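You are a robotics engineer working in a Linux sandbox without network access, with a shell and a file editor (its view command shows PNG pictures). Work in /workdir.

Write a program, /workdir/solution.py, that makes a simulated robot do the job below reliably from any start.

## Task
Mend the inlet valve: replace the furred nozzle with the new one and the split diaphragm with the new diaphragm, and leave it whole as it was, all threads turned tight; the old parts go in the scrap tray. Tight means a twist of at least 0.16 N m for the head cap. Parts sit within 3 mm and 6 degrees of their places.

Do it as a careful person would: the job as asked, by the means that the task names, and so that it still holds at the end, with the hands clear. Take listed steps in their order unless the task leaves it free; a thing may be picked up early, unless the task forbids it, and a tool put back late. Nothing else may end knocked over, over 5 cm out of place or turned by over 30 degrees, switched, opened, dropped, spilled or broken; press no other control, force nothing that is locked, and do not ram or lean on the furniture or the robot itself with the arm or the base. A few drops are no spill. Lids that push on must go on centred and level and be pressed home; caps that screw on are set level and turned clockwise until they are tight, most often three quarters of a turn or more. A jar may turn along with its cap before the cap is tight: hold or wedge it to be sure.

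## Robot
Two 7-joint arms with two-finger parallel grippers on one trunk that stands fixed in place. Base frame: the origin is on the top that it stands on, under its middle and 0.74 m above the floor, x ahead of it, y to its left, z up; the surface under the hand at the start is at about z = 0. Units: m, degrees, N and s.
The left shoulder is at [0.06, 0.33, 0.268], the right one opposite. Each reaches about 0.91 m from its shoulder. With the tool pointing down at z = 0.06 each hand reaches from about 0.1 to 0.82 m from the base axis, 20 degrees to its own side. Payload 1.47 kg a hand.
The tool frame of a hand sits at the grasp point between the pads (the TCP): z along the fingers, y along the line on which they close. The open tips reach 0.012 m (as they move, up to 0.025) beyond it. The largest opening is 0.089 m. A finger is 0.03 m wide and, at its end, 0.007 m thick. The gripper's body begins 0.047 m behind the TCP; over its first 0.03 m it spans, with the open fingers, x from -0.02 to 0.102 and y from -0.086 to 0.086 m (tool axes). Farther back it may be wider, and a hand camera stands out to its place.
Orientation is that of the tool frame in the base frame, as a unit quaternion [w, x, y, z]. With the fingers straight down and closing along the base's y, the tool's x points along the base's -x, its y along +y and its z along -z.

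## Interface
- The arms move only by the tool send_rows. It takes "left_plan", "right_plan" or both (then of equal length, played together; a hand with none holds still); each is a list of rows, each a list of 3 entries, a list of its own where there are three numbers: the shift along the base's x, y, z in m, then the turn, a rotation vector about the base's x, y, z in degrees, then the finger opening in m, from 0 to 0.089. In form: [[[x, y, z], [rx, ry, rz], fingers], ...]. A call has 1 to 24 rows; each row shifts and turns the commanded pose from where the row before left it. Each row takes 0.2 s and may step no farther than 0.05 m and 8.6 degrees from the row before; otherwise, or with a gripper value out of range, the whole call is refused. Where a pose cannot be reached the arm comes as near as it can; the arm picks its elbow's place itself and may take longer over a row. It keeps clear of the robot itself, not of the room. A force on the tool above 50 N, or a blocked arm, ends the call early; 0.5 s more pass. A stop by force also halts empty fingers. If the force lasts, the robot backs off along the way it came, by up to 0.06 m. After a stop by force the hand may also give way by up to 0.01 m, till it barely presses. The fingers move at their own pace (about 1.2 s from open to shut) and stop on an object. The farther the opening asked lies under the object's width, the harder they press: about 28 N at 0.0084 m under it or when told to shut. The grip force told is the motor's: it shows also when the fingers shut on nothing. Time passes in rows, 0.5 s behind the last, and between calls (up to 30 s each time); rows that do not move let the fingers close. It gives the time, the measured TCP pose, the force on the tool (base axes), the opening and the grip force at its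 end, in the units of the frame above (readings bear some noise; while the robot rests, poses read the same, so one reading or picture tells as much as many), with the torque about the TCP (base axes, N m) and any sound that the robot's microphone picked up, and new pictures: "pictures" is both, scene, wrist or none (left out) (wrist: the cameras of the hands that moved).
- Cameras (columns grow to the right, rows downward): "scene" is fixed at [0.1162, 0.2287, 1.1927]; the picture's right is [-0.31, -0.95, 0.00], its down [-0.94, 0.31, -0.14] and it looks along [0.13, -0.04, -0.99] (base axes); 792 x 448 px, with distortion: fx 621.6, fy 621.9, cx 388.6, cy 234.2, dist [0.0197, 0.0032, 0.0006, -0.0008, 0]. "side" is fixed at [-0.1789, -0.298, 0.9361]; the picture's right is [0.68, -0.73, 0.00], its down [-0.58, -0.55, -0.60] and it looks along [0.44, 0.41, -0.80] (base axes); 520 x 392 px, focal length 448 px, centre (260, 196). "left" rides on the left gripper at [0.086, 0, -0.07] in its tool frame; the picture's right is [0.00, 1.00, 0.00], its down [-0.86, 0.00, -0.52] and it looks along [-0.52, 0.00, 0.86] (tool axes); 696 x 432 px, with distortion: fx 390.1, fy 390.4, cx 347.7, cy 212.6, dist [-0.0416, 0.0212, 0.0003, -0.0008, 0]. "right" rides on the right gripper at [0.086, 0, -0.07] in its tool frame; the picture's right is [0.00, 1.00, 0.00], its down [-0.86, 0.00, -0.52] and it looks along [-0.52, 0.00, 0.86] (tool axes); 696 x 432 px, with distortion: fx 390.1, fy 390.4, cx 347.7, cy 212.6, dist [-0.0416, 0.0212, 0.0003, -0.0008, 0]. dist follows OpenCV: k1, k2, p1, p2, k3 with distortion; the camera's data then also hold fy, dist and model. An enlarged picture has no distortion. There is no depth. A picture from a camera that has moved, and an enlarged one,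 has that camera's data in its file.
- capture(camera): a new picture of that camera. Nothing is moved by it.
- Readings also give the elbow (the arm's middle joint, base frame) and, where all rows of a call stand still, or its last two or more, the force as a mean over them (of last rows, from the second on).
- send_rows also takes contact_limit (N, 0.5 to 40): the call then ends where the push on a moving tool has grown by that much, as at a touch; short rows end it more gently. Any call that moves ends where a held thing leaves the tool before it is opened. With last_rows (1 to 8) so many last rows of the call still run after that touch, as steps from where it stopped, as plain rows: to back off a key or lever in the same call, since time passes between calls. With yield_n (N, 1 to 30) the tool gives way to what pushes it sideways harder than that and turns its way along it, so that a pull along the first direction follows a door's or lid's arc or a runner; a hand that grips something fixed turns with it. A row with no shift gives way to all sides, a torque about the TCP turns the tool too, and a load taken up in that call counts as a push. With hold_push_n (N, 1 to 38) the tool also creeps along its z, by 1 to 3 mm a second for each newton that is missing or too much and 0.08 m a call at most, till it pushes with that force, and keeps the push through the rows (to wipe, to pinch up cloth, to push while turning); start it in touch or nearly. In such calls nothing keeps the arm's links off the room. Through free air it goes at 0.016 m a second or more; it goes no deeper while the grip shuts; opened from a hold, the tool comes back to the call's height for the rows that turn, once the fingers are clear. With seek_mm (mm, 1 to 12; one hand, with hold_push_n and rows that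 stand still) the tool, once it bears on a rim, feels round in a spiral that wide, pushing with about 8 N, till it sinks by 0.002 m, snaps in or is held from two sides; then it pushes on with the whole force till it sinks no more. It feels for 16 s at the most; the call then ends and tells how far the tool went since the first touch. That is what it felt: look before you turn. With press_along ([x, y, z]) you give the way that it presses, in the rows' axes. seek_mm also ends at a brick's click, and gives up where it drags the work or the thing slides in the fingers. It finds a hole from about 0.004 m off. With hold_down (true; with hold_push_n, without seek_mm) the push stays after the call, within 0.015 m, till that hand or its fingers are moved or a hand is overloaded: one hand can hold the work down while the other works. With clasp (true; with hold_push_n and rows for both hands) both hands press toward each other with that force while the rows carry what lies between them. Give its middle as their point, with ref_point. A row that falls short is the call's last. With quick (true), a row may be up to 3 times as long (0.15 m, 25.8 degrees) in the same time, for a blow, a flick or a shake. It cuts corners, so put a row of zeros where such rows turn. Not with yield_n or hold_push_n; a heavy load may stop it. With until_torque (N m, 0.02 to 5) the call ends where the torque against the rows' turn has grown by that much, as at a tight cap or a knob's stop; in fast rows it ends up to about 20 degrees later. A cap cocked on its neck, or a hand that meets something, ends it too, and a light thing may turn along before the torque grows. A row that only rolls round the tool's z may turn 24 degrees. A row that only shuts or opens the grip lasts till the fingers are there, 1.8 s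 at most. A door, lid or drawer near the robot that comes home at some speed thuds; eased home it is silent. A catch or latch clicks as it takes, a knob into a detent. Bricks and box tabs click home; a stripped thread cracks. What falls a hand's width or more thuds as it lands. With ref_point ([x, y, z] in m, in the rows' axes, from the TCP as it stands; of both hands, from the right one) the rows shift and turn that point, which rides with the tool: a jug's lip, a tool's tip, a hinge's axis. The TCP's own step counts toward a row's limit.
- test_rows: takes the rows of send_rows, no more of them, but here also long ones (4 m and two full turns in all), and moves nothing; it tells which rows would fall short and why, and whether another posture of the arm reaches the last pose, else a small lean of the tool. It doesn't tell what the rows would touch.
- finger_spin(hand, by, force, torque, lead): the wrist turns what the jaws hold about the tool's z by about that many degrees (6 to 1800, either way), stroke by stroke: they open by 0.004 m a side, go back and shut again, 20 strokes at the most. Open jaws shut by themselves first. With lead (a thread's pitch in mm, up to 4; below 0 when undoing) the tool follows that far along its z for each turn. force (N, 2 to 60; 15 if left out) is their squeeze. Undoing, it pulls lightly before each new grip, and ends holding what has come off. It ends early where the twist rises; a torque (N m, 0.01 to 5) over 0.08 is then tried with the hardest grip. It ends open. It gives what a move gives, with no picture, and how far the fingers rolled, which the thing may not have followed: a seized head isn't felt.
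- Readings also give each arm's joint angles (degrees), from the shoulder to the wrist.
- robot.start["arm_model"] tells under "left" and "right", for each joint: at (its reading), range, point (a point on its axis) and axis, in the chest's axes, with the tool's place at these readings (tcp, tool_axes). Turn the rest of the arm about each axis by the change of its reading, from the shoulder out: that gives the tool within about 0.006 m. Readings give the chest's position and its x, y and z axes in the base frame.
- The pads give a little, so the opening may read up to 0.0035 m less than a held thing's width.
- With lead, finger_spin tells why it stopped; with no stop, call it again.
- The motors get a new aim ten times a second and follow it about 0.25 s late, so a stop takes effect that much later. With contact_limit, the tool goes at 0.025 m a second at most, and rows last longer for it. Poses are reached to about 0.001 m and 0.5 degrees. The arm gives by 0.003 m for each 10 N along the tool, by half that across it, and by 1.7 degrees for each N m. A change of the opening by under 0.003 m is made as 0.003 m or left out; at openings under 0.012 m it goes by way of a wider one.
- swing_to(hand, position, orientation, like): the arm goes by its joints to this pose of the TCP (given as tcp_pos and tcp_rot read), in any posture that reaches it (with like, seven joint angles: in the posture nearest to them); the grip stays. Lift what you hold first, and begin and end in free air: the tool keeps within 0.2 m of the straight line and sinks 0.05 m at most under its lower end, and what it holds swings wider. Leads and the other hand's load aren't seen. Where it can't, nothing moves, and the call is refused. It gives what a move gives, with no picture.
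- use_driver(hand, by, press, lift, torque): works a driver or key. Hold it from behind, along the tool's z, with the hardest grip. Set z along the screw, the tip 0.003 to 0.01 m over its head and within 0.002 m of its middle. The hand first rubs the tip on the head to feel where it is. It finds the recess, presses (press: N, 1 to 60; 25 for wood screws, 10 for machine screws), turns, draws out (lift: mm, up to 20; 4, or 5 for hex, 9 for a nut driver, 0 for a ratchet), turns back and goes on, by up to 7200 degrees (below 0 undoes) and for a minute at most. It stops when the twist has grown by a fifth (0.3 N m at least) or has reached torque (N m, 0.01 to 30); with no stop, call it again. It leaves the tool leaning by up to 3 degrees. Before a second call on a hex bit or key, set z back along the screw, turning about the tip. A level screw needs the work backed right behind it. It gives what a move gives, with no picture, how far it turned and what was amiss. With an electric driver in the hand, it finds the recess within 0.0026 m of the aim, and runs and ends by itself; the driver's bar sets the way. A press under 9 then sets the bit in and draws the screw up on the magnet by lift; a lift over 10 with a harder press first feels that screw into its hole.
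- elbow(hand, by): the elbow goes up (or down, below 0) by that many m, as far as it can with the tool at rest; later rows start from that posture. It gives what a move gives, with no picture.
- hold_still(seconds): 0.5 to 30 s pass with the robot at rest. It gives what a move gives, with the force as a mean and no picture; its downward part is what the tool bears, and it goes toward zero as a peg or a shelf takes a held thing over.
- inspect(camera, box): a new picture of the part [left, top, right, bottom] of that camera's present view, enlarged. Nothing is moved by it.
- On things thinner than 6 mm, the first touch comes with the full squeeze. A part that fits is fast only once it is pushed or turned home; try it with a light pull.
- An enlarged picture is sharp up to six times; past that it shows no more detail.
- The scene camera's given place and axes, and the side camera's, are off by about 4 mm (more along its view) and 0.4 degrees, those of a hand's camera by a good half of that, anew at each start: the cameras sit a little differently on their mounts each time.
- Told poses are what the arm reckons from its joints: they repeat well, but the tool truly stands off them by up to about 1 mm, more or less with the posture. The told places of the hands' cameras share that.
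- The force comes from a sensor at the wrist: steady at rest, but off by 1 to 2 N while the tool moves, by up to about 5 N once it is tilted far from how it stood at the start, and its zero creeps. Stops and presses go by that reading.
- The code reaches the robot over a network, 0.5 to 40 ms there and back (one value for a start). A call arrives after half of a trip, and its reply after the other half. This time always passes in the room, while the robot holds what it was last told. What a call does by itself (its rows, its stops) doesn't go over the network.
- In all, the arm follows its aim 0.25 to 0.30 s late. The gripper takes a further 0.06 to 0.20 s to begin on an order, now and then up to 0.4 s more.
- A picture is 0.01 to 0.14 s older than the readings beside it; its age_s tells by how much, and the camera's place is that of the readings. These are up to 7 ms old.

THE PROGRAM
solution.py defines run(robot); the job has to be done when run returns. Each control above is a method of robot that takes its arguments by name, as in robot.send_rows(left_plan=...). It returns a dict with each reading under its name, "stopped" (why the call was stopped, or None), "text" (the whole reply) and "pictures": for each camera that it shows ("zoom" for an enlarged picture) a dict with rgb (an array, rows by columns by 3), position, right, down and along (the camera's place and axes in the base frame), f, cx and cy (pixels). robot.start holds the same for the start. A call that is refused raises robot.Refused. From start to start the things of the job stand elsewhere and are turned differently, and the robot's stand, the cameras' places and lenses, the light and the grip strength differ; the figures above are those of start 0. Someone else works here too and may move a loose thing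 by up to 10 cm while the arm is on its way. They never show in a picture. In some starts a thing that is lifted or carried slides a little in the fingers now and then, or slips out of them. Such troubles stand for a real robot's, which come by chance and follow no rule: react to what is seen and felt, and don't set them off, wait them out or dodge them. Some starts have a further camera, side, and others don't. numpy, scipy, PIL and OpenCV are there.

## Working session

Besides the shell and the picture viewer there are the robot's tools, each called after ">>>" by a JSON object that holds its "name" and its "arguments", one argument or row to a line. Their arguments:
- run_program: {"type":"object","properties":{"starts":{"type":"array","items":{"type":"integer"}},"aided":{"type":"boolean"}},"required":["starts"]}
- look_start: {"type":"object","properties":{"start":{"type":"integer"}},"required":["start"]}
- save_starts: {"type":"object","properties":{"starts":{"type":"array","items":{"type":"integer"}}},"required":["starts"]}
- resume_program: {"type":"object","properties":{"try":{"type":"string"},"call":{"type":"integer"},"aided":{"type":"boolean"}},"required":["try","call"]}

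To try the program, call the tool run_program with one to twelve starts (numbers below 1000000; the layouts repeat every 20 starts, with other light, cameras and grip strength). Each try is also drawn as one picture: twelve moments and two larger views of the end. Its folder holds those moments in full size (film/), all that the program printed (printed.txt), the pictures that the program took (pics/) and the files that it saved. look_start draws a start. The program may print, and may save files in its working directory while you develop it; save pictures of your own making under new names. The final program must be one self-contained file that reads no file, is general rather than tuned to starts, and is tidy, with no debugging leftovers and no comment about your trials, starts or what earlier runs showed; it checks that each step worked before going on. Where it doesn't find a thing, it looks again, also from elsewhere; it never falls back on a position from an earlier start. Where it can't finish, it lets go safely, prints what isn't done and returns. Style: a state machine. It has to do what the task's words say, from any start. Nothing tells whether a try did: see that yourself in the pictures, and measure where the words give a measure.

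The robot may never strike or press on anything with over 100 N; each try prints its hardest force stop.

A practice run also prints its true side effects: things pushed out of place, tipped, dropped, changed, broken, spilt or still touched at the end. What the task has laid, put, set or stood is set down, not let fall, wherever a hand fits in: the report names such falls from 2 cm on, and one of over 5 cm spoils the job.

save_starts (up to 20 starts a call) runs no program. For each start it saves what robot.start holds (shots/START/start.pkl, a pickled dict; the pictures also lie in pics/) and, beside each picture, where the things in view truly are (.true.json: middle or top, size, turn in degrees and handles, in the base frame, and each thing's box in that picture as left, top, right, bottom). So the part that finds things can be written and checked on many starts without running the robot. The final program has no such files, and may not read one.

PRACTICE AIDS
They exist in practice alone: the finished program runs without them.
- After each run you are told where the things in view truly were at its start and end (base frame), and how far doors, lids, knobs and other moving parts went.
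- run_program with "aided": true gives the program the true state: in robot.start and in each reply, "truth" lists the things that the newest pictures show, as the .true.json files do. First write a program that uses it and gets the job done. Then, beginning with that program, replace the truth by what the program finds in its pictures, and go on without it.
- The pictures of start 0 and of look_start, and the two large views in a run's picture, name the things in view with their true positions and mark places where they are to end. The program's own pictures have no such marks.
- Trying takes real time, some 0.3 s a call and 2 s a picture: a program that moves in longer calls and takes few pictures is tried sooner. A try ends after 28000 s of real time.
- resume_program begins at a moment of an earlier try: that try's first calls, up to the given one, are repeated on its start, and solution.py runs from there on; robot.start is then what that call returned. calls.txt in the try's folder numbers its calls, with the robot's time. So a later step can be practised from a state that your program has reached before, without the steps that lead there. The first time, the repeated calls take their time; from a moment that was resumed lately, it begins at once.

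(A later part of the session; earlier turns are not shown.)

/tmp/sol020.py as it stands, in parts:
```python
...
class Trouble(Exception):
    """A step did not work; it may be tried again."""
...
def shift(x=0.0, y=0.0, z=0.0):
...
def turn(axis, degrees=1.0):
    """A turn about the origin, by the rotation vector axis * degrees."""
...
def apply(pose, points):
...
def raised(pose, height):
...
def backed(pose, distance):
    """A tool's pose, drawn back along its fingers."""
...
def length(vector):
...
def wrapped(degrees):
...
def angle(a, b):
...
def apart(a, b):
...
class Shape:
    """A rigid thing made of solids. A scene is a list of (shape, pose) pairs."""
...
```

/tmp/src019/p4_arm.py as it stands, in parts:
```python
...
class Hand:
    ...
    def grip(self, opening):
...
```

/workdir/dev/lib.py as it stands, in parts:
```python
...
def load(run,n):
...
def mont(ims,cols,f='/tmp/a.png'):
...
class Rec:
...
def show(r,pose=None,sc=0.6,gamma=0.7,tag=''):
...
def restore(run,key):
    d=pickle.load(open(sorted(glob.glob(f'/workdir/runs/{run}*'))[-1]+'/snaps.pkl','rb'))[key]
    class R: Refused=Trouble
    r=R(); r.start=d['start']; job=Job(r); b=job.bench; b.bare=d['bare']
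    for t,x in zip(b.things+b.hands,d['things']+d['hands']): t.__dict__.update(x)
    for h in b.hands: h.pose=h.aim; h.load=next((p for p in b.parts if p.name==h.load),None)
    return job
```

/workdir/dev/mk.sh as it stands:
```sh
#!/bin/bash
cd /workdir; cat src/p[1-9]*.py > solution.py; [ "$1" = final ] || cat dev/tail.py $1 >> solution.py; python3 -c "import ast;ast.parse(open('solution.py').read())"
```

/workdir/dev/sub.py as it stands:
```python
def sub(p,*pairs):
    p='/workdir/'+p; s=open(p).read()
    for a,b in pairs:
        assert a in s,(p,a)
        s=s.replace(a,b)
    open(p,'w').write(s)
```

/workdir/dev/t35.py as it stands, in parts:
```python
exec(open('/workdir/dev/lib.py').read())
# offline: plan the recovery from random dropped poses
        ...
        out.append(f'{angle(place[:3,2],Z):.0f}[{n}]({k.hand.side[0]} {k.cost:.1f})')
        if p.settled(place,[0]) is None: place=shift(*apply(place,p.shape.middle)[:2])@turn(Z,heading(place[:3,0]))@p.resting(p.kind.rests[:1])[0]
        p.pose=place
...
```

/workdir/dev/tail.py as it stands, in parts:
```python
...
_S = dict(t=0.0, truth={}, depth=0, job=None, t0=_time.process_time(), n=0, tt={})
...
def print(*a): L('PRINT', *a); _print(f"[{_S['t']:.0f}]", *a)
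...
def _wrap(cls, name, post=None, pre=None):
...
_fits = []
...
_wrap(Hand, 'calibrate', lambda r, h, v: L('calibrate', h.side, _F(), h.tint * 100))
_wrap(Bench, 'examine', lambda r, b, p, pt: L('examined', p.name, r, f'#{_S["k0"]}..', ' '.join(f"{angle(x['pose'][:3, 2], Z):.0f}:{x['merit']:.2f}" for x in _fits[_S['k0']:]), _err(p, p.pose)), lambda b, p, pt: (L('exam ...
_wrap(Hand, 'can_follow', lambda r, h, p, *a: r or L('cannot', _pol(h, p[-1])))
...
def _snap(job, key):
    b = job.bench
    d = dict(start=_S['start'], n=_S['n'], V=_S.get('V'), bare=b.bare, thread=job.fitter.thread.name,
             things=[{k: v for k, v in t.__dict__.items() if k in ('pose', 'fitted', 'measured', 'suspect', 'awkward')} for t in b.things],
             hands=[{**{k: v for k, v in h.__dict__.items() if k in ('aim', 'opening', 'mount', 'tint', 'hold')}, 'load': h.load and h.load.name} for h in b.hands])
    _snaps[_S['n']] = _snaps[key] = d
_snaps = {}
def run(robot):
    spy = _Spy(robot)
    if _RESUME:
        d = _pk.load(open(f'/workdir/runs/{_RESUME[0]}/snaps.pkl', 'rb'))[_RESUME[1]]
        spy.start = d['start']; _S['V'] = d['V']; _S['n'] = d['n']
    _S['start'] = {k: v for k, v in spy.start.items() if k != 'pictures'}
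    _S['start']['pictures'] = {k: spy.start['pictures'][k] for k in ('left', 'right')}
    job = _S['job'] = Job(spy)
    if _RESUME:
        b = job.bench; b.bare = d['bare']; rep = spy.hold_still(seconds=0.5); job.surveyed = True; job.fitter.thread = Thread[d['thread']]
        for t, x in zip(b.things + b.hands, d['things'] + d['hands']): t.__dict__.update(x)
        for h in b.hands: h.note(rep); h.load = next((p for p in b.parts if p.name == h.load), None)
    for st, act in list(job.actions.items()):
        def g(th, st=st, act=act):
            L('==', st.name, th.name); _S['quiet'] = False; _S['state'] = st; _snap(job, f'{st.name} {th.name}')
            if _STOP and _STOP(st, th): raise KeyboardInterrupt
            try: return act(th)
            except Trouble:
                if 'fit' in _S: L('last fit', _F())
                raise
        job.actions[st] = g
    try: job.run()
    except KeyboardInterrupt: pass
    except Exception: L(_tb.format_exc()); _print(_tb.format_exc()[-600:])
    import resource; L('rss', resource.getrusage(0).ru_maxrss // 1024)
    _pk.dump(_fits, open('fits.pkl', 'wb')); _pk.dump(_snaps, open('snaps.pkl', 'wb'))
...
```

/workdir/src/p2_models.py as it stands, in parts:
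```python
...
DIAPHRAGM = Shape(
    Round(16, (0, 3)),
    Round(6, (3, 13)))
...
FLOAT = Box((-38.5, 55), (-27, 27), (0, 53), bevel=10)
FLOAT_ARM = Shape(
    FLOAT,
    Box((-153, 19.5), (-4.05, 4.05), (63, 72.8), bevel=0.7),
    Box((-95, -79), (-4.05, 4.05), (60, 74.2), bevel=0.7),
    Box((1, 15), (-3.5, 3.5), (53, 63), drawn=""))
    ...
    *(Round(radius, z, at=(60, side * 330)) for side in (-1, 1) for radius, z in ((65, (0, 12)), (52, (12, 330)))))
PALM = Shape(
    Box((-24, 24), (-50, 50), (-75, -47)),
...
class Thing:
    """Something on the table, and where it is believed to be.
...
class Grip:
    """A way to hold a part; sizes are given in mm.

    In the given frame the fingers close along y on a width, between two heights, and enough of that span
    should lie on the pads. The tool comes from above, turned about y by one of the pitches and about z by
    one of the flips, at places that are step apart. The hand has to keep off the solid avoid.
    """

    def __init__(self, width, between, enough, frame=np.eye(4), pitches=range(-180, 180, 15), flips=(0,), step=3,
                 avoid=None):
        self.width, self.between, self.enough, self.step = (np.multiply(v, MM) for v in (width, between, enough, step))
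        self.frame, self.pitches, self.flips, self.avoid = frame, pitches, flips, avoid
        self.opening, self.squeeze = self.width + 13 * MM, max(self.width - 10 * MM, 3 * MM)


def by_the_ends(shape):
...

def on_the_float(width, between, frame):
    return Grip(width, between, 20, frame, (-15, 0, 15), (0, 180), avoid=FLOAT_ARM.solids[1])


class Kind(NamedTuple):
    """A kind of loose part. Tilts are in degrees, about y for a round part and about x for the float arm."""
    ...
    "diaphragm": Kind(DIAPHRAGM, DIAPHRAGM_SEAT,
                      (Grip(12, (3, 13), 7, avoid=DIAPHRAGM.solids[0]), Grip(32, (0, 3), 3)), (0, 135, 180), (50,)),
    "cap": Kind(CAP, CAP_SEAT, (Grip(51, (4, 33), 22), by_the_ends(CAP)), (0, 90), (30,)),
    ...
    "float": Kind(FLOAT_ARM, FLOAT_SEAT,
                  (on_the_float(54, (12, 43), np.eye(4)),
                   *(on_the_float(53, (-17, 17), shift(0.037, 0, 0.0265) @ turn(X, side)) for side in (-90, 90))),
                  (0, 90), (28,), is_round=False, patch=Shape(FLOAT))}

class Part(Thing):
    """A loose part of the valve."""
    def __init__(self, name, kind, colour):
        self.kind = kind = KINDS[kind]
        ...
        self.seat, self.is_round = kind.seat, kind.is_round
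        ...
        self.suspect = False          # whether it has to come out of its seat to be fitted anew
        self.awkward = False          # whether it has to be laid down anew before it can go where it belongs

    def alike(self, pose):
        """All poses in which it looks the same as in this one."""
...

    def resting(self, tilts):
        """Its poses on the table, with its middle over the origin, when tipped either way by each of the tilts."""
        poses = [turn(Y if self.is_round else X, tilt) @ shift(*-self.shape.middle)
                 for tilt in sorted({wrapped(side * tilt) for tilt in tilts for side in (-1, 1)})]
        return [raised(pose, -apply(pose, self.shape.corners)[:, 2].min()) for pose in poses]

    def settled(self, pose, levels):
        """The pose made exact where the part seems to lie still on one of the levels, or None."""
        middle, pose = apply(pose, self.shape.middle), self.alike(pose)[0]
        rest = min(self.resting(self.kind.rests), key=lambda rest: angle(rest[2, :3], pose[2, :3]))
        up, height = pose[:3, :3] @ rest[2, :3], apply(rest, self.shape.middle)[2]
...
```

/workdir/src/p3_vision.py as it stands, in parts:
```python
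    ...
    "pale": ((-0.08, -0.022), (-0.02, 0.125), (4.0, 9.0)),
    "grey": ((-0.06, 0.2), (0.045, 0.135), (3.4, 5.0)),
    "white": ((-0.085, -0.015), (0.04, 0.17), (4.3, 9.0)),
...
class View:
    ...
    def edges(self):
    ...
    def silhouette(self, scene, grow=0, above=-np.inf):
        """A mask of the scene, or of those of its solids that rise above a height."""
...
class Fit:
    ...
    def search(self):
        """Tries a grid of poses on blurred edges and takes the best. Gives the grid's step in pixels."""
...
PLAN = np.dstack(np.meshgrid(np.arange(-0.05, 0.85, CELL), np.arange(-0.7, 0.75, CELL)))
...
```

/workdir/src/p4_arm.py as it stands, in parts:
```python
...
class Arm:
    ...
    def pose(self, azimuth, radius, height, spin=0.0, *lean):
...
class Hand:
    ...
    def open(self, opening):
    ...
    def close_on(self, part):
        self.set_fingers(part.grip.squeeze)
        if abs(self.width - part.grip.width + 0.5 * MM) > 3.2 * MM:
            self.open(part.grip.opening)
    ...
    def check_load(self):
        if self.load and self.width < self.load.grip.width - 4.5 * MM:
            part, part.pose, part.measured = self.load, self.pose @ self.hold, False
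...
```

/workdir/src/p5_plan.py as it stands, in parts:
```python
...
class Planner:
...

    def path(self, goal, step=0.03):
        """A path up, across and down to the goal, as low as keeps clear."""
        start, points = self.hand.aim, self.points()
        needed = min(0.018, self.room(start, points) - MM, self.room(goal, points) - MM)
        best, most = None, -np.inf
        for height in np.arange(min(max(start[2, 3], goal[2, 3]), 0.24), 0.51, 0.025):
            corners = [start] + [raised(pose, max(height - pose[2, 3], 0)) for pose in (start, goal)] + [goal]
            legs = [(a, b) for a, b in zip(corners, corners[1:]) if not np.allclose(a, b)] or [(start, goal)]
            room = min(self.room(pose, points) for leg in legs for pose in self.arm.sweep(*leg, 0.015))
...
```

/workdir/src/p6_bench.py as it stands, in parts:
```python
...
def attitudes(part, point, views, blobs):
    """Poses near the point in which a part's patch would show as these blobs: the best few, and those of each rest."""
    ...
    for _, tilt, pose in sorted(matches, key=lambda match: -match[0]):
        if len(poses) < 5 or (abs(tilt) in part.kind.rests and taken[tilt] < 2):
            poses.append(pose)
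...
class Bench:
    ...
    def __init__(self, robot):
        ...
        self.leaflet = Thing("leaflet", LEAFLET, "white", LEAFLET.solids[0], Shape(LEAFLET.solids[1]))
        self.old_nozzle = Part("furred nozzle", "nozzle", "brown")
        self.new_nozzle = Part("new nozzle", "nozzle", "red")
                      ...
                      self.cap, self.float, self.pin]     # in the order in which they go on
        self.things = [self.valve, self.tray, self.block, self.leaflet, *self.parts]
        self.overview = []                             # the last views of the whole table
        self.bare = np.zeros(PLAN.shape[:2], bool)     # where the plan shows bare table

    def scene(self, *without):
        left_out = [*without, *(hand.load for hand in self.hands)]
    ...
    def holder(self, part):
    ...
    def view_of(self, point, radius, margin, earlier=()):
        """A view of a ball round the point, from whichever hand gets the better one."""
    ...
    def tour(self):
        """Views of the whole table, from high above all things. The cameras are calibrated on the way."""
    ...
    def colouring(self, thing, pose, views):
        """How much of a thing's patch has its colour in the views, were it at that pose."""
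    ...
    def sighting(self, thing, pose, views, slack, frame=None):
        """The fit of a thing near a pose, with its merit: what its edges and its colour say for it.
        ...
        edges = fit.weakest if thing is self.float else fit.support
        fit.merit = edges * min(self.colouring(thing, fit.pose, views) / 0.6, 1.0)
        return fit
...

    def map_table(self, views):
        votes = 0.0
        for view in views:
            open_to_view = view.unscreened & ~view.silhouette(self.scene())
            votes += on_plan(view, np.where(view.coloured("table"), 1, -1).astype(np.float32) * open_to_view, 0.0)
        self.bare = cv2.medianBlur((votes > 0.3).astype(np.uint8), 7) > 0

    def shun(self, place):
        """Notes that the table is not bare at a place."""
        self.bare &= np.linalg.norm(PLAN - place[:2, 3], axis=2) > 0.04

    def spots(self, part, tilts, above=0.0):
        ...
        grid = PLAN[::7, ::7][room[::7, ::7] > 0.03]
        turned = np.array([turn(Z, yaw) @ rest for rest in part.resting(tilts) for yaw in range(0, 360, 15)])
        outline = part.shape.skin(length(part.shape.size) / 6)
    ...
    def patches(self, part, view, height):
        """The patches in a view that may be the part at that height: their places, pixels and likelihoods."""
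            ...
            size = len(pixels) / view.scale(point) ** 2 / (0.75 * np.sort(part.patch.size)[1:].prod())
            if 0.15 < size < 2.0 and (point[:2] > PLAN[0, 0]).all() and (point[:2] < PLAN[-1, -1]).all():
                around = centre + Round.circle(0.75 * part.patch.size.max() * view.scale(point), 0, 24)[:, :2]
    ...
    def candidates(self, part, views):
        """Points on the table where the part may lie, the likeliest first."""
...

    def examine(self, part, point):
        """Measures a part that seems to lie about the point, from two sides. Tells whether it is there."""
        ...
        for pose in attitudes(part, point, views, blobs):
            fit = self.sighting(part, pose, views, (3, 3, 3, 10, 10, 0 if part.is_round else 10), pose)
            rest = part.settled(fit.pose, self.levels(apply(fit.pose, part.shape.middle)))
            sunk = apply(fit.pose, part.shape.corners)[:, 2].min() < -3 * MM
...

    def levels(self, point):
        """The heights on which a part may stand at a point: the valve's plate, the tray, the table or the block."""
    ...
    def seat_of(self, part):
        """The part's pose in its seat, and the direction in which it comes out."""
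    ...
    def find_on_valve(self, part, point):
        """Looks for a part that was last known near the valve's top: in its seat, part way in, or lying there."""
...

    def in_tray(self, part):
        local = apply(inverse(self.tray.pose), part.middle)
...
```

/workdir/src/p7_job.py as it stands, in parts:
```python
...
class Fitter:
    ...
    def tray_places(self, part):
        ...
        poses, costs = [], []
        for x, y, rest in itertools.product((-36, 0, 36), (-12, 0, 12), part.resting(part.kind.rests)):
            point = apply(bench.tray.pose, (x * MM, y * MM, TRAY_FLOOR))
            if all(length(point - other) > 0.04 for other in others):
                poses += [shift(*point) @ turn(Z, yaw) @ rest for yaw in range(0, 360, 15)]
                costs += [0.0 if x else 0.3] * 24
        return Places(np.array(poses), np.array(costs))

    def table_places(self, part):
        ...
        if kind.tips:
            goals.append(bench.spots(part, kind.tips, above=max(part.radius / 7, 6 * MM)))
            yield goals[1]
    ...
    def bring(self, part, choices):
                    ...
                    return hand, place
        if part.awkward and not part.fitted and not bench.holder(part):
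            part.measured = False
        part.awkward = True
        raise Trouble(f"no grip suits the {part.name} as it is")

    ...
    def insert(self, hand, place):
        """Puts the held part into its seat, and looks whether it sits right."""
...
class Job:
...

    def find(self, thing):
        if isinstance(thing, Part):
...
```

```bash
cd /workdir; cat > /tmp/ed.py <<'EOF'
exec(open('/workdir/dev/sub.py').read())
sub('src/p2_models.py',
("PALM = Shape(", 'WALL = Shape(Box((0, 100), (-1000, 1000), (0, 1000), drawn=""))\nPALM = Shape('),
("""    one of the flips, at places that are step apart. The hand has to keep off the solid avoid.
""","""    one of the flips, at places that are step apart. The hand has to keep off the solid avoid. When held,
    the width reads less by give.
"""),
("""                 avoid=None):""","""                 avoid=None, give=0.5):"""),
("""        self.opening, self.squeeze = self.width + 13 * MM, max(self.width - 10 * MM, 3 * MM)
""","""        self.opening, self.squeeze = self.width + 13 * MM, max(self.width - 10 * MM, 3 * MM)
        self.held = self.width - give * MM
"""),
("""def on_the_float(width, between, frame):
    return Grip(width, between, 20, frame, (-15, 0, 15), (0, 180), avoid=FLOAT_ARM.solids[1])


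""",""),
("""(Grip(12, (3, 13), 7, avoid=DIAPHRAGM.solids[0]), Grip(32, (0, 3), 3)), (0, 135, 180), (50,)),""",
 """(Grip(12, (3, 13), 7, avoid=DIAPHRAGM.solids[0]), Grip(32, (0, 3), 3, give=4.5)),
                      (0, 135, 180), (50,)),"""),
("""                  (on_the_float(54, (12, 43), np.eye(4)),
                   *(on_the_float(53, (-17, 17), shift(0.037, 0, 0.0265) @ turn(X, side)) for side in (-90, 90))),
                  (0, 90), (28,), is_round""","""                  (Grip(54, (12, 43), 20, np.eye(4), (-15, 0, 15), (0, 180), avoid=FLOAT_ARM.solids[1]),
                   *(Grip(9.8, (-4, 4), 8, shift(-0.06, 0, 0.068) @ turn(X, side), (0,), (0, 180), avoid=FLOAT)
                     for side in (-90, 90))),
                  (0, 90), (26,), is_round"""),
("""before it can go where it belongs
""","""before it can go where it belongs
        self.sought = []              # the points at which it has been looked for in vain
"""),
("""    def resting(self, tilts):
        \"\"\"Its poses on the table, with its middle over the origin, when tipped either way by each of the tilts.\"\"\"
        poses = [turn(Y if self.is_round else X, tilt) @ shift(*-self.shape.middle)
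                 for tilt in sorted({wrapped(side * tilt) for tilt in tilts for side in (-1, 1)})]
""","""    def resting(self, tilts, yaws=range(0, 360, 15)):
        \"\"\"Its poses on the table, with its middle over the origin, when tipped either way by each of the tilts.\"\"\"
        poses = [turn(Z, yaw) @ turn(Y if self.is_round else X, tilt) @ shift(*-self.shape.middle)
                 for tilt in sorted({wrapped(side * tilt) for tilt in tilts for side in (-1, 1)}) for yaw in yaws]
"""),
("min(self.resting(self.kind.rests), key","min(self.resting(self.kind.rests, [0]), key"))
sub('src/p3_vision.py',('"grey": ((-0.06, 0.2), (0.045, 0.135)','"grey": ((-0.07, 0.2), (0.03, 0.135)'))
sub('src/p4_arm.py',("abs(self.width - part.grip.width + 0.5 * MM) > 3.2 * MM","abs(self.width - part.grip.held) > 3.2 * MM"),
("self.width < self.load.grip.width - 4.5 * MM","self.width < self.load.grip.held - 4 * MM"))
sub('src/p5_plan.py',
("""    def path(self, goal, step=0.03):
""","""    def doorway(self, pose, points):
        \"\"\"The pose, or one behind it along the tool where that gives the hand a clearer way up.\"\"\"
        def room(door):
            return min(8 * MM, *(self.room(raised(door, height), points) for height in np.arange(0.03, 0.2, 0.02)))

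        return pose if room(pose) > 4 * MM else max((backed(pose, back) for back in (0, 0.04, 0.08, 0.12)), key=room)

    def path(self, goal, step=0.03):
"""),
("""        best, most = None, -np.inf
        for height in np.arange(min(max(start[2, 3], goal[2, 3]), 0.24), 0.51, 0.025):
            corners = [start] + [raised(pose, max(height - pose[2, 3], 0)) for pose in (start, goal)] + [goal]
""","""        doors = [self.doorway(pose, points) for pose in (start, goal)]
        best, most = None, -np.inf
        for height in np.arange(min(max(start[2, 3], goal[2, 3]), 0.24), 0.51, 0.025):
            corners = [start, doors[0], *(raised(door, max(height - door[2, 3], 0)) for door in doors), doors[1], goal]
"""))
sub('src/p6_bench.py',
("""        self.old_nozzle = Part(""","""        self.wall = Thing("wall", WALL, "white")
        self.old_nozzle = Part("""),
("self.leaflet, *self.parts]","self.leaflet, self.wall, *self.parts]"),
("""     # where the plan shows bare table
""","""     # where the plan shows bare table
        self.extent = PLAN[[0, -1], [0, -1]]           # two opposite corners of the table
"""),
("fit.merit = edges * min(self.colouring(thing, fit.pose, views) / 0.6, 1.0)","fit.merit = edges * np.sqrt(min(self.colouring(thing, fit.pose, views) / 0.6, 1.0))"),
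("""    def map_table(self, views):
""","""    def map_table(self, views):
        \"\"\"Finds where the table is bare and where it ends. A wall is taken to stand behind it.\"\"\"
"""),
("""astype(np.uint8), 7) > 0
""","""astype(np.uint8), 7) > 0
        if self.bare.mean() < 0.1:
            raise Trouble("the table does not show")
        self.extent = np.percentile(PLAN[self.bare], (0.02, 99.98), axis=0)
        self.wall.pose = shift(self.extent[1, 0])
"""),
("turned = np.array([turn(Z, yaw) @ rest for rest in part.resting(tilts) for yaw in range(0, 360, 15)])","turned = part.resting(tilts)"),
("(point[:2] > PLAN[0, 0]).all() and (point[:2] < PLAN[-1, -1]).all():","(point[:2] > self.extent[0]).all() and (point[:2] < self.extent[1]).all():"))
s=open('/workdir/src/p6_bench.py').read()
a=s.index("    def examine("); b=s.index("    def levels(")
s=s[:a]+'''    def measure(self, part, pose, views):
        """The fit of a part near a pose: lying still, unless it shows much better tilted or off the ground."""
        free = self.sighting(part, pose, views, (3, 3, 3, 10, 10, 0 if part.is_round else 10), pose)
        rest = part.settled(free.pose, self.levels(apply(free.pose, part.shape.middle)))
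        if rest is not None and (still := self.sighting(part, rest, views, part.slack)).merit > 0.8 * free.merit:
            still.merit = max(still.merit, free.merit)
            return still
        free.merit *= 0.5 if apply(free.pose, part.shape.corners)[:, 2].min() < -3 * MM else 0.9
        return free

    def examine(self, part, about):
        """Measures a part that may lie about a point, from two sides. Tells whether it is there.

        Its patches of colour suggest how it lies. Where they fail, each way of lying still is tried on the edges.
        """
        point, views, blobs, fits = about, [], [], []
        for margin in (0.035, 0.02):
            views.append(self.view_of(point, part.radius, margin, [view.eye for view in views]))
            if patches := self.patches(part, views[-1], point[2]):
                point, pixels, _ = max(patches, key=lambda patch: patch[2] / (0.03 + length(patch[0] - point)))
                blobs.append(pixels)
        if len(blobs) == len(views):
            fits = [self.measure(part, pose, views) for pose in attitudes(part, point, views, blobs)]
        for fit in fits:
            fit.merit *= np.mean([view.silhouette([(part.shape, fit.pose)], 3)[blob[:, 1], blob[:, 0]].mean()
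                                  for view, blob in zip(views, blobs)])
        if all(fit.merit < 0.5 for fit in fits):
            ground = shift(*about[:2], self.levels(about)[0])
            rough = [self.sighting(part, ground @ rest, views, (40, 40, 0, 0, 0, 20))
                     for rest in part.resting(part.kind.rests, range(0, 180 if part.is_round else 360, 30))]
            fits += [self.measure(part, fit.pose, views) for fit in rough if fit.merit > 0.55 and fit.share > 0.4]
        best = max(fits, key=lambda fit: fit.merit, default=None)
        if best and best.merit > 0.35:
            part.pose, part.measured, part.sought = best.pose, True, []
        else:
            part.sought.append(about)
        return part.measured

'''+s[b:]
a=s.index("    def find(self"); b=s.index("    def in_tray(")
s=s[:a]+'''    def search(self, part, points):
        """Examines a few of the points, first those at which the part has been sought least."""
        points.sort(key=lambda point: sum(length(point - other) < 0.03 for other in part.sought))
        return any(self.examine(part, point) for point in points[:4])

    def find(self, part):
        """Looks for a part round where it last was, then all over the table, and closely on the valve's plate."""
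        part.fitted, height = False, part.patch.size.min() / 2
        if part.pose is None:
            points = self.candidates(part, self.overview)
        else:
            last = part.middle
            if length(last - apply(self.seat_of(part)[0], part.shape.middle)) < 0.1:
                self.find_on_valve(part, last)
            if part.measured:
                return
            under = np.array([*last[:2], height])
            points = [*self.candidates(part, [self.view_of(under, 0.12, 1.0)])[:3], under]
        plate = [apply(self.valve.pose, (x, y, height)) for y in np.linspace(-0.2, 0.02, 5) for x in (-0.022, 0.022)]
        if not (self.search(part, points) or self.search(part, self.candidates(part, self.tour())[:3] + plate)):
            raise Trouble(f"the {part.name} is nowhere to be seen")

    def neighbours(self, part):
        """The other parts that lie loose on the table close to a part."""
        return [other for other in self.parts
                if other is not part and other.measured and not other.fitted and not self.in_tray(other)
                and np.linalg.norm(apply(other.pose, other.shape.corners) - part.middle, axis=1).min() < 0.08]

'''+s[b:]
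open('/workdir/src/p6_bench.py','w').write(s)
sub('src/p7_job.py',("above=max(part.radius / 7, 6 * MM)))","above=6 * MM))"),
("""        for x, y, rest in itertools.product((-36, 0, 36), (-12, 0, 12), part.resting(part.kind.rests)):
""","""        for x, y, rest in itertools.product((-36, 0, 36), (-12, 0, 12), part.resting(part.kind.rests)):
"""),
("""                poses += [shift(*point) @ turn(Z, yaw) @ rest for yaw in range(0, 360, 15)]
                costs += [0.0 if x else 0.3] * 24
""","""                poses.append(shift(*point) @ rest)
                costs.append(0.0 if x else 0.3)
"""),
("""        if part.awkward and not part.fitted and not bench.holder(part):
            part.measured = False
        part.awkward = True
""","""        blamed = [part]
        if part.awkward and not part.fitted and not bench.holder(part):
            blamed = bench.neighbours(part) or blamed
            part.measured = part.awkward = False
        for other in blamed:
            other.awkward = True
"""))
sub('dev/t35.py',("p.resting(p.kind.rests[:1])[0]","p.resting(p.kind.rests[:1],[0])[0]"))
sub('dev/tail.py',("bare=b.bare, thread","bare=b.bare, extent=b.extent, thread"),("b.bare = d['bare']; rep","b.bare = d['bare']; _compat(b, d); rep"),
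("_snaps = {}","""def _compat(b, d):
    b.extent = np.percentile(PLAN[b.bare], (0.02, 99.98), axis=0)
    if len(d['things']) == 12: d['things'].insert(4, dict(pose=shift(b.extent[1, 0])))
_snaps = {}"""),
("""f"{angle(x['pose'][:3, 2], Z):.0f}:{x['merit']:.2f}" for x in _fits[_S['k0']:])""","""f"{angle(x.pose[:3, 2], Z):.0f}:{x.merit:.2f}" for x in _S.pop('M', [])), f"[{len(_fits) - _S['k0']} fits, best {max([x['merit'] for x in _fits[_S['k0']:]], default=0):.2f}]\""""),
("_wrap(Bench, 'examine'","_wrap(Bench, 'measure', lambda r, *a: _S.setdefault('M', []).append(r))\n_wrap(Bench, 'examine'"))
sub('dev/lib.py',("b.bare=d['bare']\n","b.bare=d['bare']\n    b.extent = np.percentile(PLAN[b.bare], (0.02, 99.98), axis=0)\n    if len(d['things']) == 12: d['things'].insert(4, dict(pose=shift(b.extent[1, 0])))\n"))
EOF
python3 /tmp/ed.py
cat > dev/t38.py <<'EOF'
exec(open('/workdir/dev/lib.py').read())
# replay recorded examinations with the present code
for run in sys.argv[1:]:
  for run in sorted(glob.glob(f'/workdir/runs/{run}*')):
    if not os.path.exists(run+'/fits.pkl'): continue
    R=Rec(run); S=pickle.load(open(run+'/snaps.pkl','rb')); keys=sorted(k for k in S if isinstance(k,int)); seen=set()
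    for k,f in enumerate(R.f):
        if len(f['views'])!=2 or f['n'] in seen or 'name' not in f: continue
        seen.add(f['n']); job=restore(os.path.basename(run),max(x for x in keys if x<f['n'])); b=job.bench
        p=next(q for q in b.parts if q.name==f['name']); p.measured=False; r=R[k]; vs=list(r['views'])
        b.view_of=lambda *a: vs.pop(0)
        about=apply(f['start'],p.patch.middle); about[2]=p.patch.size.min()/2
        M=[]; m0=b.measure; b.measure=lambda *a: (M.append(m0(*a)),M[-1])[1]
        t0=time.time(); ok=b.examine(p,about); t=f['truth'].get(p.name)
        e=(p.middle-t['centre'])*1000 if ok and t else np.zeros(3)
        d=length(about-t['centre'])*1000 if t else -1
        tl=angle(p.pose[:3,2],Z) if ok else 0
        flag='' if ok and length(e)<2 and abs(tl-t.get('tilt',0))<2.5 else '!!'
        best=max(M,key=lambda x:x.merit,default=None)
        print(flag,run[-11:],k,p.name,ok,e.round(1),f"{tl:.1f}/{t and t.get('tilt')} d={d:.0f}",best and f"m={best.merit:.2f} {'still' if best.slack[2]==0 else 'FREE'}",f'{time.time()-t0:.0f}s',flush=True)
EOF
(python3 dev/t38.py 020_start6[0-5] 019 > /tmp/o1.txt 2>&1 &); python3 dev/t38.py 020_start6[6-9] 020_start7 018 > /tmp/o2.txt 2>&1; sleep 20; cat /tmp/o1.txt /tmp/o2.txt | wc -l;  grep -h "!!\|FREE\|Error" /tmp/o1.txt /tmp/o2.txt
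```

```text
213
 020_start60 22 new nozzle True [-0.7 -0.4  0.9] 0.3/0 d=6 m=0.84 FREE 3s
!! 020_start60 39 pivot pin True [-1.2  1.5 -0.6] 90.0/90 d=2 m=0.81 still 3s
!! 020_start60 62 split diaphragm False [0. 0. 0.] 0.0/134 d=832 m=0.00 FREE 6s
!! 020_start60 72 split diaphragm False [0. 0. 0.] 0.0/134 d=827 m=0.04 FREE 8s
!! 020_start60 88 split diaphragm False [0. 0. 0.] 0.0/134 d=837 None 3s
!! 020_start60 98 split diaphragm False [0. 0. 0.] 0.0/134 d=834 None 3s
!! 020_start61 83 new diaphragm False [0. 0. 0.] 0.0/134 d=209 m=0.00 FREE 2s
!! 020_start61 92 new diaphragm True [  49.4 -217.8    1.9] 171.1/134 d=220 m=0.60 FREE 9s
!! 020_start61 101 new diaphragm True [  49.1 -227.7    5.8] 135.0/134 d=231 m=0.55 still 6s
 020_start62 22 new nozzle True [0.1 0.6 0.7] 0.5/0 d=6 m=0.83 FREE 3s
 020_start62 29 new diaphragm True [0.4 0.4 0.7] 16.0/17 d=5 m=0.83 FREE 3s
!! 020_start62 53 split diaphragm True [-0.5 -0.5 -2.5] 0.0/0 d=9 m=0.94 still 3s
 020_start63 22 new nozzle True [ 0.8 -0.2  0.5] 0.2/0 d=6 m=0.82 FREE 3s
 019_start30 22 new nozzle True [-0.7  0.4  0.6] 0.2/0 d=6 m=0.80 FREE 4s
 019_start33 22 new nozzle True [ 0.3 -0.5  1.2] 0.3/0 d=6 m=0.79 FREE 4s
 019_start33 54 new nozzle True [ 0.5 -0.7  0.8] 0.9/0 d=6 m=0.83 FREE 4s
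!! 019_start33 103 pivot pin False [0. 0. 0.] 0.0/90 d=69 m=0.00 FREE 3s
!! 019_start33 111 pivot pin True [ 0.4 -0.5  2.2] 87.7/90 d=1 m=0.77 FREE 3s
!! 019_start33 158 pivot pin False [0. 0. 0.] 0.0/90 d=170 None 2s
!! 019_start33 167 pivot pin False [0. 0. 0.] 0.0/90 d=172 m=0.00 FREE 3s
!! 019_start33 176 pivot pin False [0. 0. 0.] 0.0/90 d=171 m=0.00 FREE 4s
!! 019_start33 193 pivot pin False [0. 0. 0.] 0.0/90 d=79 m=0.00 FREE 3s
!! 019_start33 213 pivot pin False [0. 0. 0.] 0.0/90 d=170 None 2s
 019_start33 242 pivot pin True [0.5 0.3 1.9] 89.5/90 d=1 m=0.78 FREE 4s
!! 019_start33 248 pivot pin True [0.7 0.2 2.2] 89.0/90 d=1 m=0.77 FREE 4s
 019_start33 266 pivot pin True [ 0.7 -0.1  1.8] 88.9/90 d=1 m=0.80 FREE 4s
 019_start34 22 new nozzle True [ 0.  -0.   0.3] 0.1/0 d=6 m=0.81 FREE 4s
 019_start35 22 new nozzle True [ 0.9 -0.4  1.4] 0.4/0 d=6 m=0.83 FREE 4s
 019_start36 22 new nozzle True [-1.   0.4  0.5] 0.2/0 d=6 m=0.82 FREE 3s
 019_start42 27 new diaphragm True [ 0.2 -0.   0.1] 15.5/17 d=5 m=0.83 FREE 3s
 019_start47 22 new nozzle True [-0.8  0.1  1.1] 0.5/0 d=6 m=0.83 FREE 4s
 019_start47 27 new diaphragm True [ 0.4 -0.3  0.4] 38.9/38 d=9 m=0.77 FREE 3s
 019_start49 22 new nozzle True [ 0.1 -0.6  1.8] 1.5/0 d=6 m=0.69 FREE 3s
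 019_start49 27 new diaphragm True [ 0.1 -0.   1.5] 2.4/0 d=1 m=0.86 FREE 4s
 019_start59 27 new diaphragm True [-0.3 -0.4  0.8] 47.5/47 d=10 m=0.81 FREE 3s
 020_start66 22 new nozzle True [ 0.1 -0.5  0.4] 1.0/0 d=6 m=0.84 FREE 3s
!! 020_start66 52 seat ring True [2.7 0.8 0. ] 0.0/0 d=2 m=0.85 still 4s
!! 020_start66 89 float arm True [ 1.3 -1.8  0. ] 90.0/90 d=57 m=0.77 still 3s
!! 020_start66 112 float arm False [0. 0. 0.] 0.0/90 d=59 m=0.22 FREE 13s
!! 020_start66 120 float arm True [ 3.7 -5.3  5.1] 86.6/90 d=59 m=0.40 FREE 13s
 020_start67 22 new nozzle True [-0.2 -0.3  0.8] 0.9/0 d=6 m=0.76 FREE 3s
 020_start67 29 new diaphragm True [ 0.5 -0.4  0.3] 38.6/38 d=9 m=0.83 FREE 3s
 020_start67 91 new diaphragm True [ 0.2 -0.4  1.1] 46.7/47 d=10 m=0.71 FREE 3s
 020_start67 101 new diaphragm True [ 0.  -0.4  0.7] 46.4/47 d=10 m=0.68 FREE 4s
 020_start67 111 new diaphragm True [-0.1 -0.1  1. ] 46.4/47 d=10 m=0.67 FREE 3s
 020_start67 121 new diaphragm True [ 0.2 -0.7  0.8] 46.8/47 d=10 m=0.71 FREE 3s
 020_start67 131 new diaphragm True [-0.  -0.3  0.7] 47.0/47 d=10 m=0.75 FREE 3s
 020_start67 141 new diaphragm True [-0.  -0.4  0.7] 46.5/47 d=10 m=0.65 FREE 4s
 020_start67 151 new diaphragm True [ 0.1 -0.5  0.7] 46.4/47 d=10 m=0.64 FREE 3s
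 020_start67 160 new diaphragm True [ 0.1 -0.3  0.6] 47.2/47 d=10 m=0.77 FREE 3s
 020_start68 22 new nozzle True [-0.  -0.8  1.6] 0.6/0 d=6 m=0.77 FREE 4s
!! 020_start68 29 new diaphragm True [ 1.8  0.8 -0.5] 0.0/0 d=1 m=0.76 still 4s
!! 020_start68 108 seat ring False [0. 0. 0.] 0.0/0 d=122 m=0.18 FREE 7s
 020_start68 133 float arm True [ 0.   0.2 -0.2] 5.1/5 d=60 m=0.66 FREE 2s
!! 020_start68 140 float arm True [-0.9 -1.2  1.1] 0.0/5 d=56 m=0.75 still 3s
!! 020_start68 147 float arm False [0. 0. 0.] 0.0/5 d=60 m=0.18 FREE 14s
 020_start68 155 float arm True [-0.4 -0.3 -0.2] 5.3/5 d=55 m=0.74 FREE 3s
 020_start68 162 float arm True [-0.1 -0.6  0.3] 4.9/5 d=56 m=0.65 FREE 3s
!! 020_start68 169 float arm False [0. 0. 0.] 0.0/5 d=61 m=0.20 FREE 14s
 020_start68 177 float arm True [-0.1 -0.6 -0.1] 5.2/5 d=55 m=0.72 FREE 3s
!! 020_start68 188 pivot pin True [-1.5 -1.8  0.4] 90.0/90 d=3 m=0.83 still 4s
!! 020_start68 200 pivot pin True [-0.8 -1.8  0.4] 90.0/90 d=3 m=0.87 still 3s
!! 020_start68 224 pivot pin True [-1.1 -1.6  0.4] 90.0/90 d=3 m=0.78 still 3s
 020_start69 41 float arm True [ 0.1  0.  -0.1] 90.6/90 d=59 m=0.70 FREE 2s
 020_start69 83 new diaphragm True [0.6 1.2 0.7] 22.0/21 d=6 m=0.70 FREE 3s
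 020_start70 22 new nozzle True [-0.5  0.7  1. ] 1.1/0 d=6 m=0.72 FREE 3s
!! 020_start70 59 furred nozzle False [0. 0. 0.] 0.0/90 d=49 m=0.02 FREE 7s
!! 020_start71 22 new nozzle True [-2.   0.3  0. ] 90.0/90 d=2 m=0.74 still 4s
!! 020_start71 39 pivot pin True [-0.9  2.  -0.6] 90.0/90 d=1 m=0.88 still 3s
!! 018_start22 27 new diaphragm False [0. 0. 0.] 0.0/17 d=181 m=0.15 FREE 9s
!! 018_start22 35 new diaphragm False [0. 0. 0.] 0.0/17 d=336 m=0.00 FREE 2s
!! 018_start22 40 new diaphragm False [0. 0. 0.] 0.0/17 d=188 m=0.14 FREE 7s
!! 018_start22 46 new diaphragm False [0. 0. 0.] 0.0/17 d=132 m=0.19 FREE 6s
!! 018_start22 51 new diaphragm False [0. 0. 0.] 0.0/17 d=134 m=0.00 FREE 6s
!! 018_start22 60 new diaphragm False [0. 0. 0.] 0.0/17 d=96 m=0.09 FREE 6s
!! 018_start22 66 new diaphragm False [0. 0. 0.] 0.0/17 d=96 m=0.15 FREE 6s
!! 018_start22 74 new diaphragm False [0. 0. 0.] 0.0/17 d=98 m=0.07 FREE 6s
!! 018_start22 82 new diaphragm True [-64.8   2.2   3.8] 135.0/17 d=96 m=0.60 still 6s
!! 018_start22 88 new diaphragm False [0. 0. 0.] 0.0/17 d=818 None 5s
!! 018_start22 94 new diaphragm False [0. 0. 0.] 0.0/17 d=266 m=0.00 FREE 3s
 018_start23 22 new nozzle True [-1.3  0.5  0.3] 0.8/0 d=6 m=0.82 FREE 3s
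!! 018_start23 27 new diaphragm True [-2.1  0.1 -0.5] 0.0/0 d=2 m=0.90 still 3s
 018_start26 22 new nozzle True [-0.5 -0.5  0.1] 1.0/0 d=6 m=0.80 FREE 3s
!! 018_start27 22 new nozzle True [-0.5  2.3 -0.5] 0.0/0 d=6 m=0.88 still 3s
 018_start27 27 new diaphragm True [ 0.1 -0.1 -0.9] 39.2/38 d=9 m=0.79 FREE 2s
 018_start37 22 new nozzle True [-0.  -0.   0.8] 0.7/0 d=6 m=0.80 FREE 3s
 018_start39 27 new diaphragm True [ 0.4 -0.1 -0.3] 45.8/47 d=10 m=0.76 FREE 3s
```

```bash
cd /workdir; cat > /tmp/ed.py <<'EOF'
exec(open('/workdir/dev/sub.py').read())
sub('src/p6_bench.py',("taken[tilt] < 2","taken[tilt] < 4"),
("""        if rest is not None and (still := self.sighting(part, rest, views, part.slack)).merit > 0.8 * free.merit:
            still.merit = max(still.merit, free.merit)
            return still
        free.merit *= 0.5 if apply(free.pose, part.shape.corners)[:, 2].min() < -3 * MM else 0.9
        return free
""","""        if rest is not None and self.sighting(part, rest, views, (3, 3, 3, 0, 0, 3)).merit > 0.8 * fit.merit:
            fit.pose = rest
        else:
            fit.merit *= 0.5 if apply(fit.pose, part.shape.corners)[:, 2].min() < -3 * MM else 0.9
        return fit
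"""),("free = self.sighting(part, pose","fit = self.sighting(part, pose"),("part.settled(free.pose, self.levels(apply(free.pose,","part.settled(fit.pose, self.levels(apply(fit.pose,"),
("""            ground = shift(*about[:2], self.levels(about)[0])
            rough = [self.sighting(part, ground @ rest, views, (40, 40, 0, 0, 0, 20))
                     for rest in part.resting(part.kind.rests, range(0, 180 if part.is_round else 360, 30))]
""","""            rests = [shift(*(about - apply(rest, part.patch.middle))[:2], self.levels(about)[0]) @ rest
                     for rest in part.resting(part.kind.rests, range(0, 180 if part.is_round else 360, 30))]
            rough = [self.sighting(part, rest, views, (40, 40, 0, 0, 0, 20)) for rest in rests]
"""))
sub('dev/t38.py',("'still' if best.slack[2]==0 else 'FREE'","'still' if min(abs(tl-x) for x in p.kind.rests)<1e-3 else 'FREE'"),
("        print(flag,","        if best and ok and length(e)>8: mont(show(dict(r,pose=best.pose)),2,f'/tmp/fp_{run[-2:]}_{k}.png')\n        print(flag,"))
EOF
python3 /tmp/ed.py; rm -f /tmp/fp_*
(python3 dev/t38.py 020_start6[0-5] 019 > /tmp/o1.txt 2>&1 &); python3 dev/t38.py 020_start6[6-9] 020_start7 018 > /tmp/o2.txt 2>&1; sleep 10; cat /tmp/o1.txt /tmp/o2.txt | wc -l;  grep -h "!!\|FREE\|Error" /tmp/o1.txt /tmp/o2.txt | grep -v "False.*d=[0-9][0-9][0-9]\|start67"; python3 -c "
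import cv2,glob,numpy as np
cv2.imwrite('/tmp/a.png',np.vstack([cv2.imread(f) for f in sorted(glob.glob('/tmp/fp_*'))]))"
```

```text
213
!! 020_start61 92 new diaphragm True [  49.4 -217.8    1.9] 171.1/134 d=220 m=0.60 FREE 8s
!! 020_start61 101 new diaphragm True [  50.4 -228.     5.8] 135.0/134 d=231 m=0.49 still 6s
 020_start62 29 new diaphragm True [0.4 0.4 0.7] 16.0/17 d=5 m=0.83 FREE 3s
!! 020_start62 53 split diaphragm True [-0.8 -0.3 -2.5] 0.0/0 d=9 m=0.94 still 3s
!! 019_start33 103 pivot pin False [0. 0. 0.] 0.0/90 d=69 m=0.00 still 2s
!! 019_start33 193 pivot pin False [0. 0. 0.] 0.0/90 d=79 m=0.00 still 2s
 019_start42 27 new diaphragm True [ 0.2 -0.   0.1] 15.5/17 d=5 m=0.83 FREE 3s
 019_start47 27 new diaphragm True [ 0.4 -0.3  0.4] 38.9/38 d=9 m=0.77 FREE 4s
 019_start59 27 new diaphragm True [-0.3 -0.4  0.8] 47.5/47 d=10 m=0.81 FREE 4s
 020_start68 133 float arm True [ 0.   0.2 -0.2] 5.1/5 d=60 m=0.66 FREE 3s
 020_start68 140 float arm True [-0.3 -0.4  0.2] 4.9/5 d=56 m=0.68 FREE 5s
 020_start68 147 float arm True [-0.4 -0.1 -0.8] 5.3/5 d=60 m=0.69 FREE 13s
 020_start68 155 float arm True [-0.5 -0.1 -0.2] 5.2/5 d=55 m=0.75 FREE 5s
 020_start68 162 float arm True [-0.1 -0.6  0.3] 4.9/5 d=56 m=0.65 FREE 5s
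!! 020_start68 169 float arm False [0. 0. 0.] 0.0/5 d=61 m=0.28 still 13s
 020_start68 177 float arm True [-0.1 -0.6 -0.1] 5.2/5 d=55 m=0.72 FREE 5s
 020_start69 41 float arm True [ 0.1  0.  -0.1] 90.6/90 d=59 m=0.70 FREE 4s
 020_start69 83 new diaphragm True [0.6 1.2 0.7] 22.0/21 d=6 m=0.70 FREE 3s
!! 020_start70 59 furred nozzle False [0. 0. 0.] 0.0/90 d=49 m=0.02 still 7s
!! 018_start22 60 new diaphragm False [0. 0. 0.] 0.0/17 d=96 m=0.09 still 6s
!! 018_start22 66 new diaphragm False [0. 0. 0.] 0.0/17 d=96 m=0.15 still 6s
!! 018_start22 74 new diaphragm False [0. 0. 0.] 0.0/17 d=98 m=0.07 still 6s
!! 018_start22 82 new diaphragm True [-65.7   3.1   3.8] 135.0/17 d=96 m=0.60 still 6s
!! 018_start23 27 new diaphragm True [-2.  -0.2 -0.5] 0.0/0 d=2 m=0.88 still 4s
 018_start27 27 new diaphragm True [ 0.1 -0.1 -0.9] 39.2/38 d=9 m=0.79 FREE 3s
 018_start39 27 new diaphragm True [ 0.4 -0.1 -0.3] 45.8/47 d=10 m=0.76 FREE 3s
```

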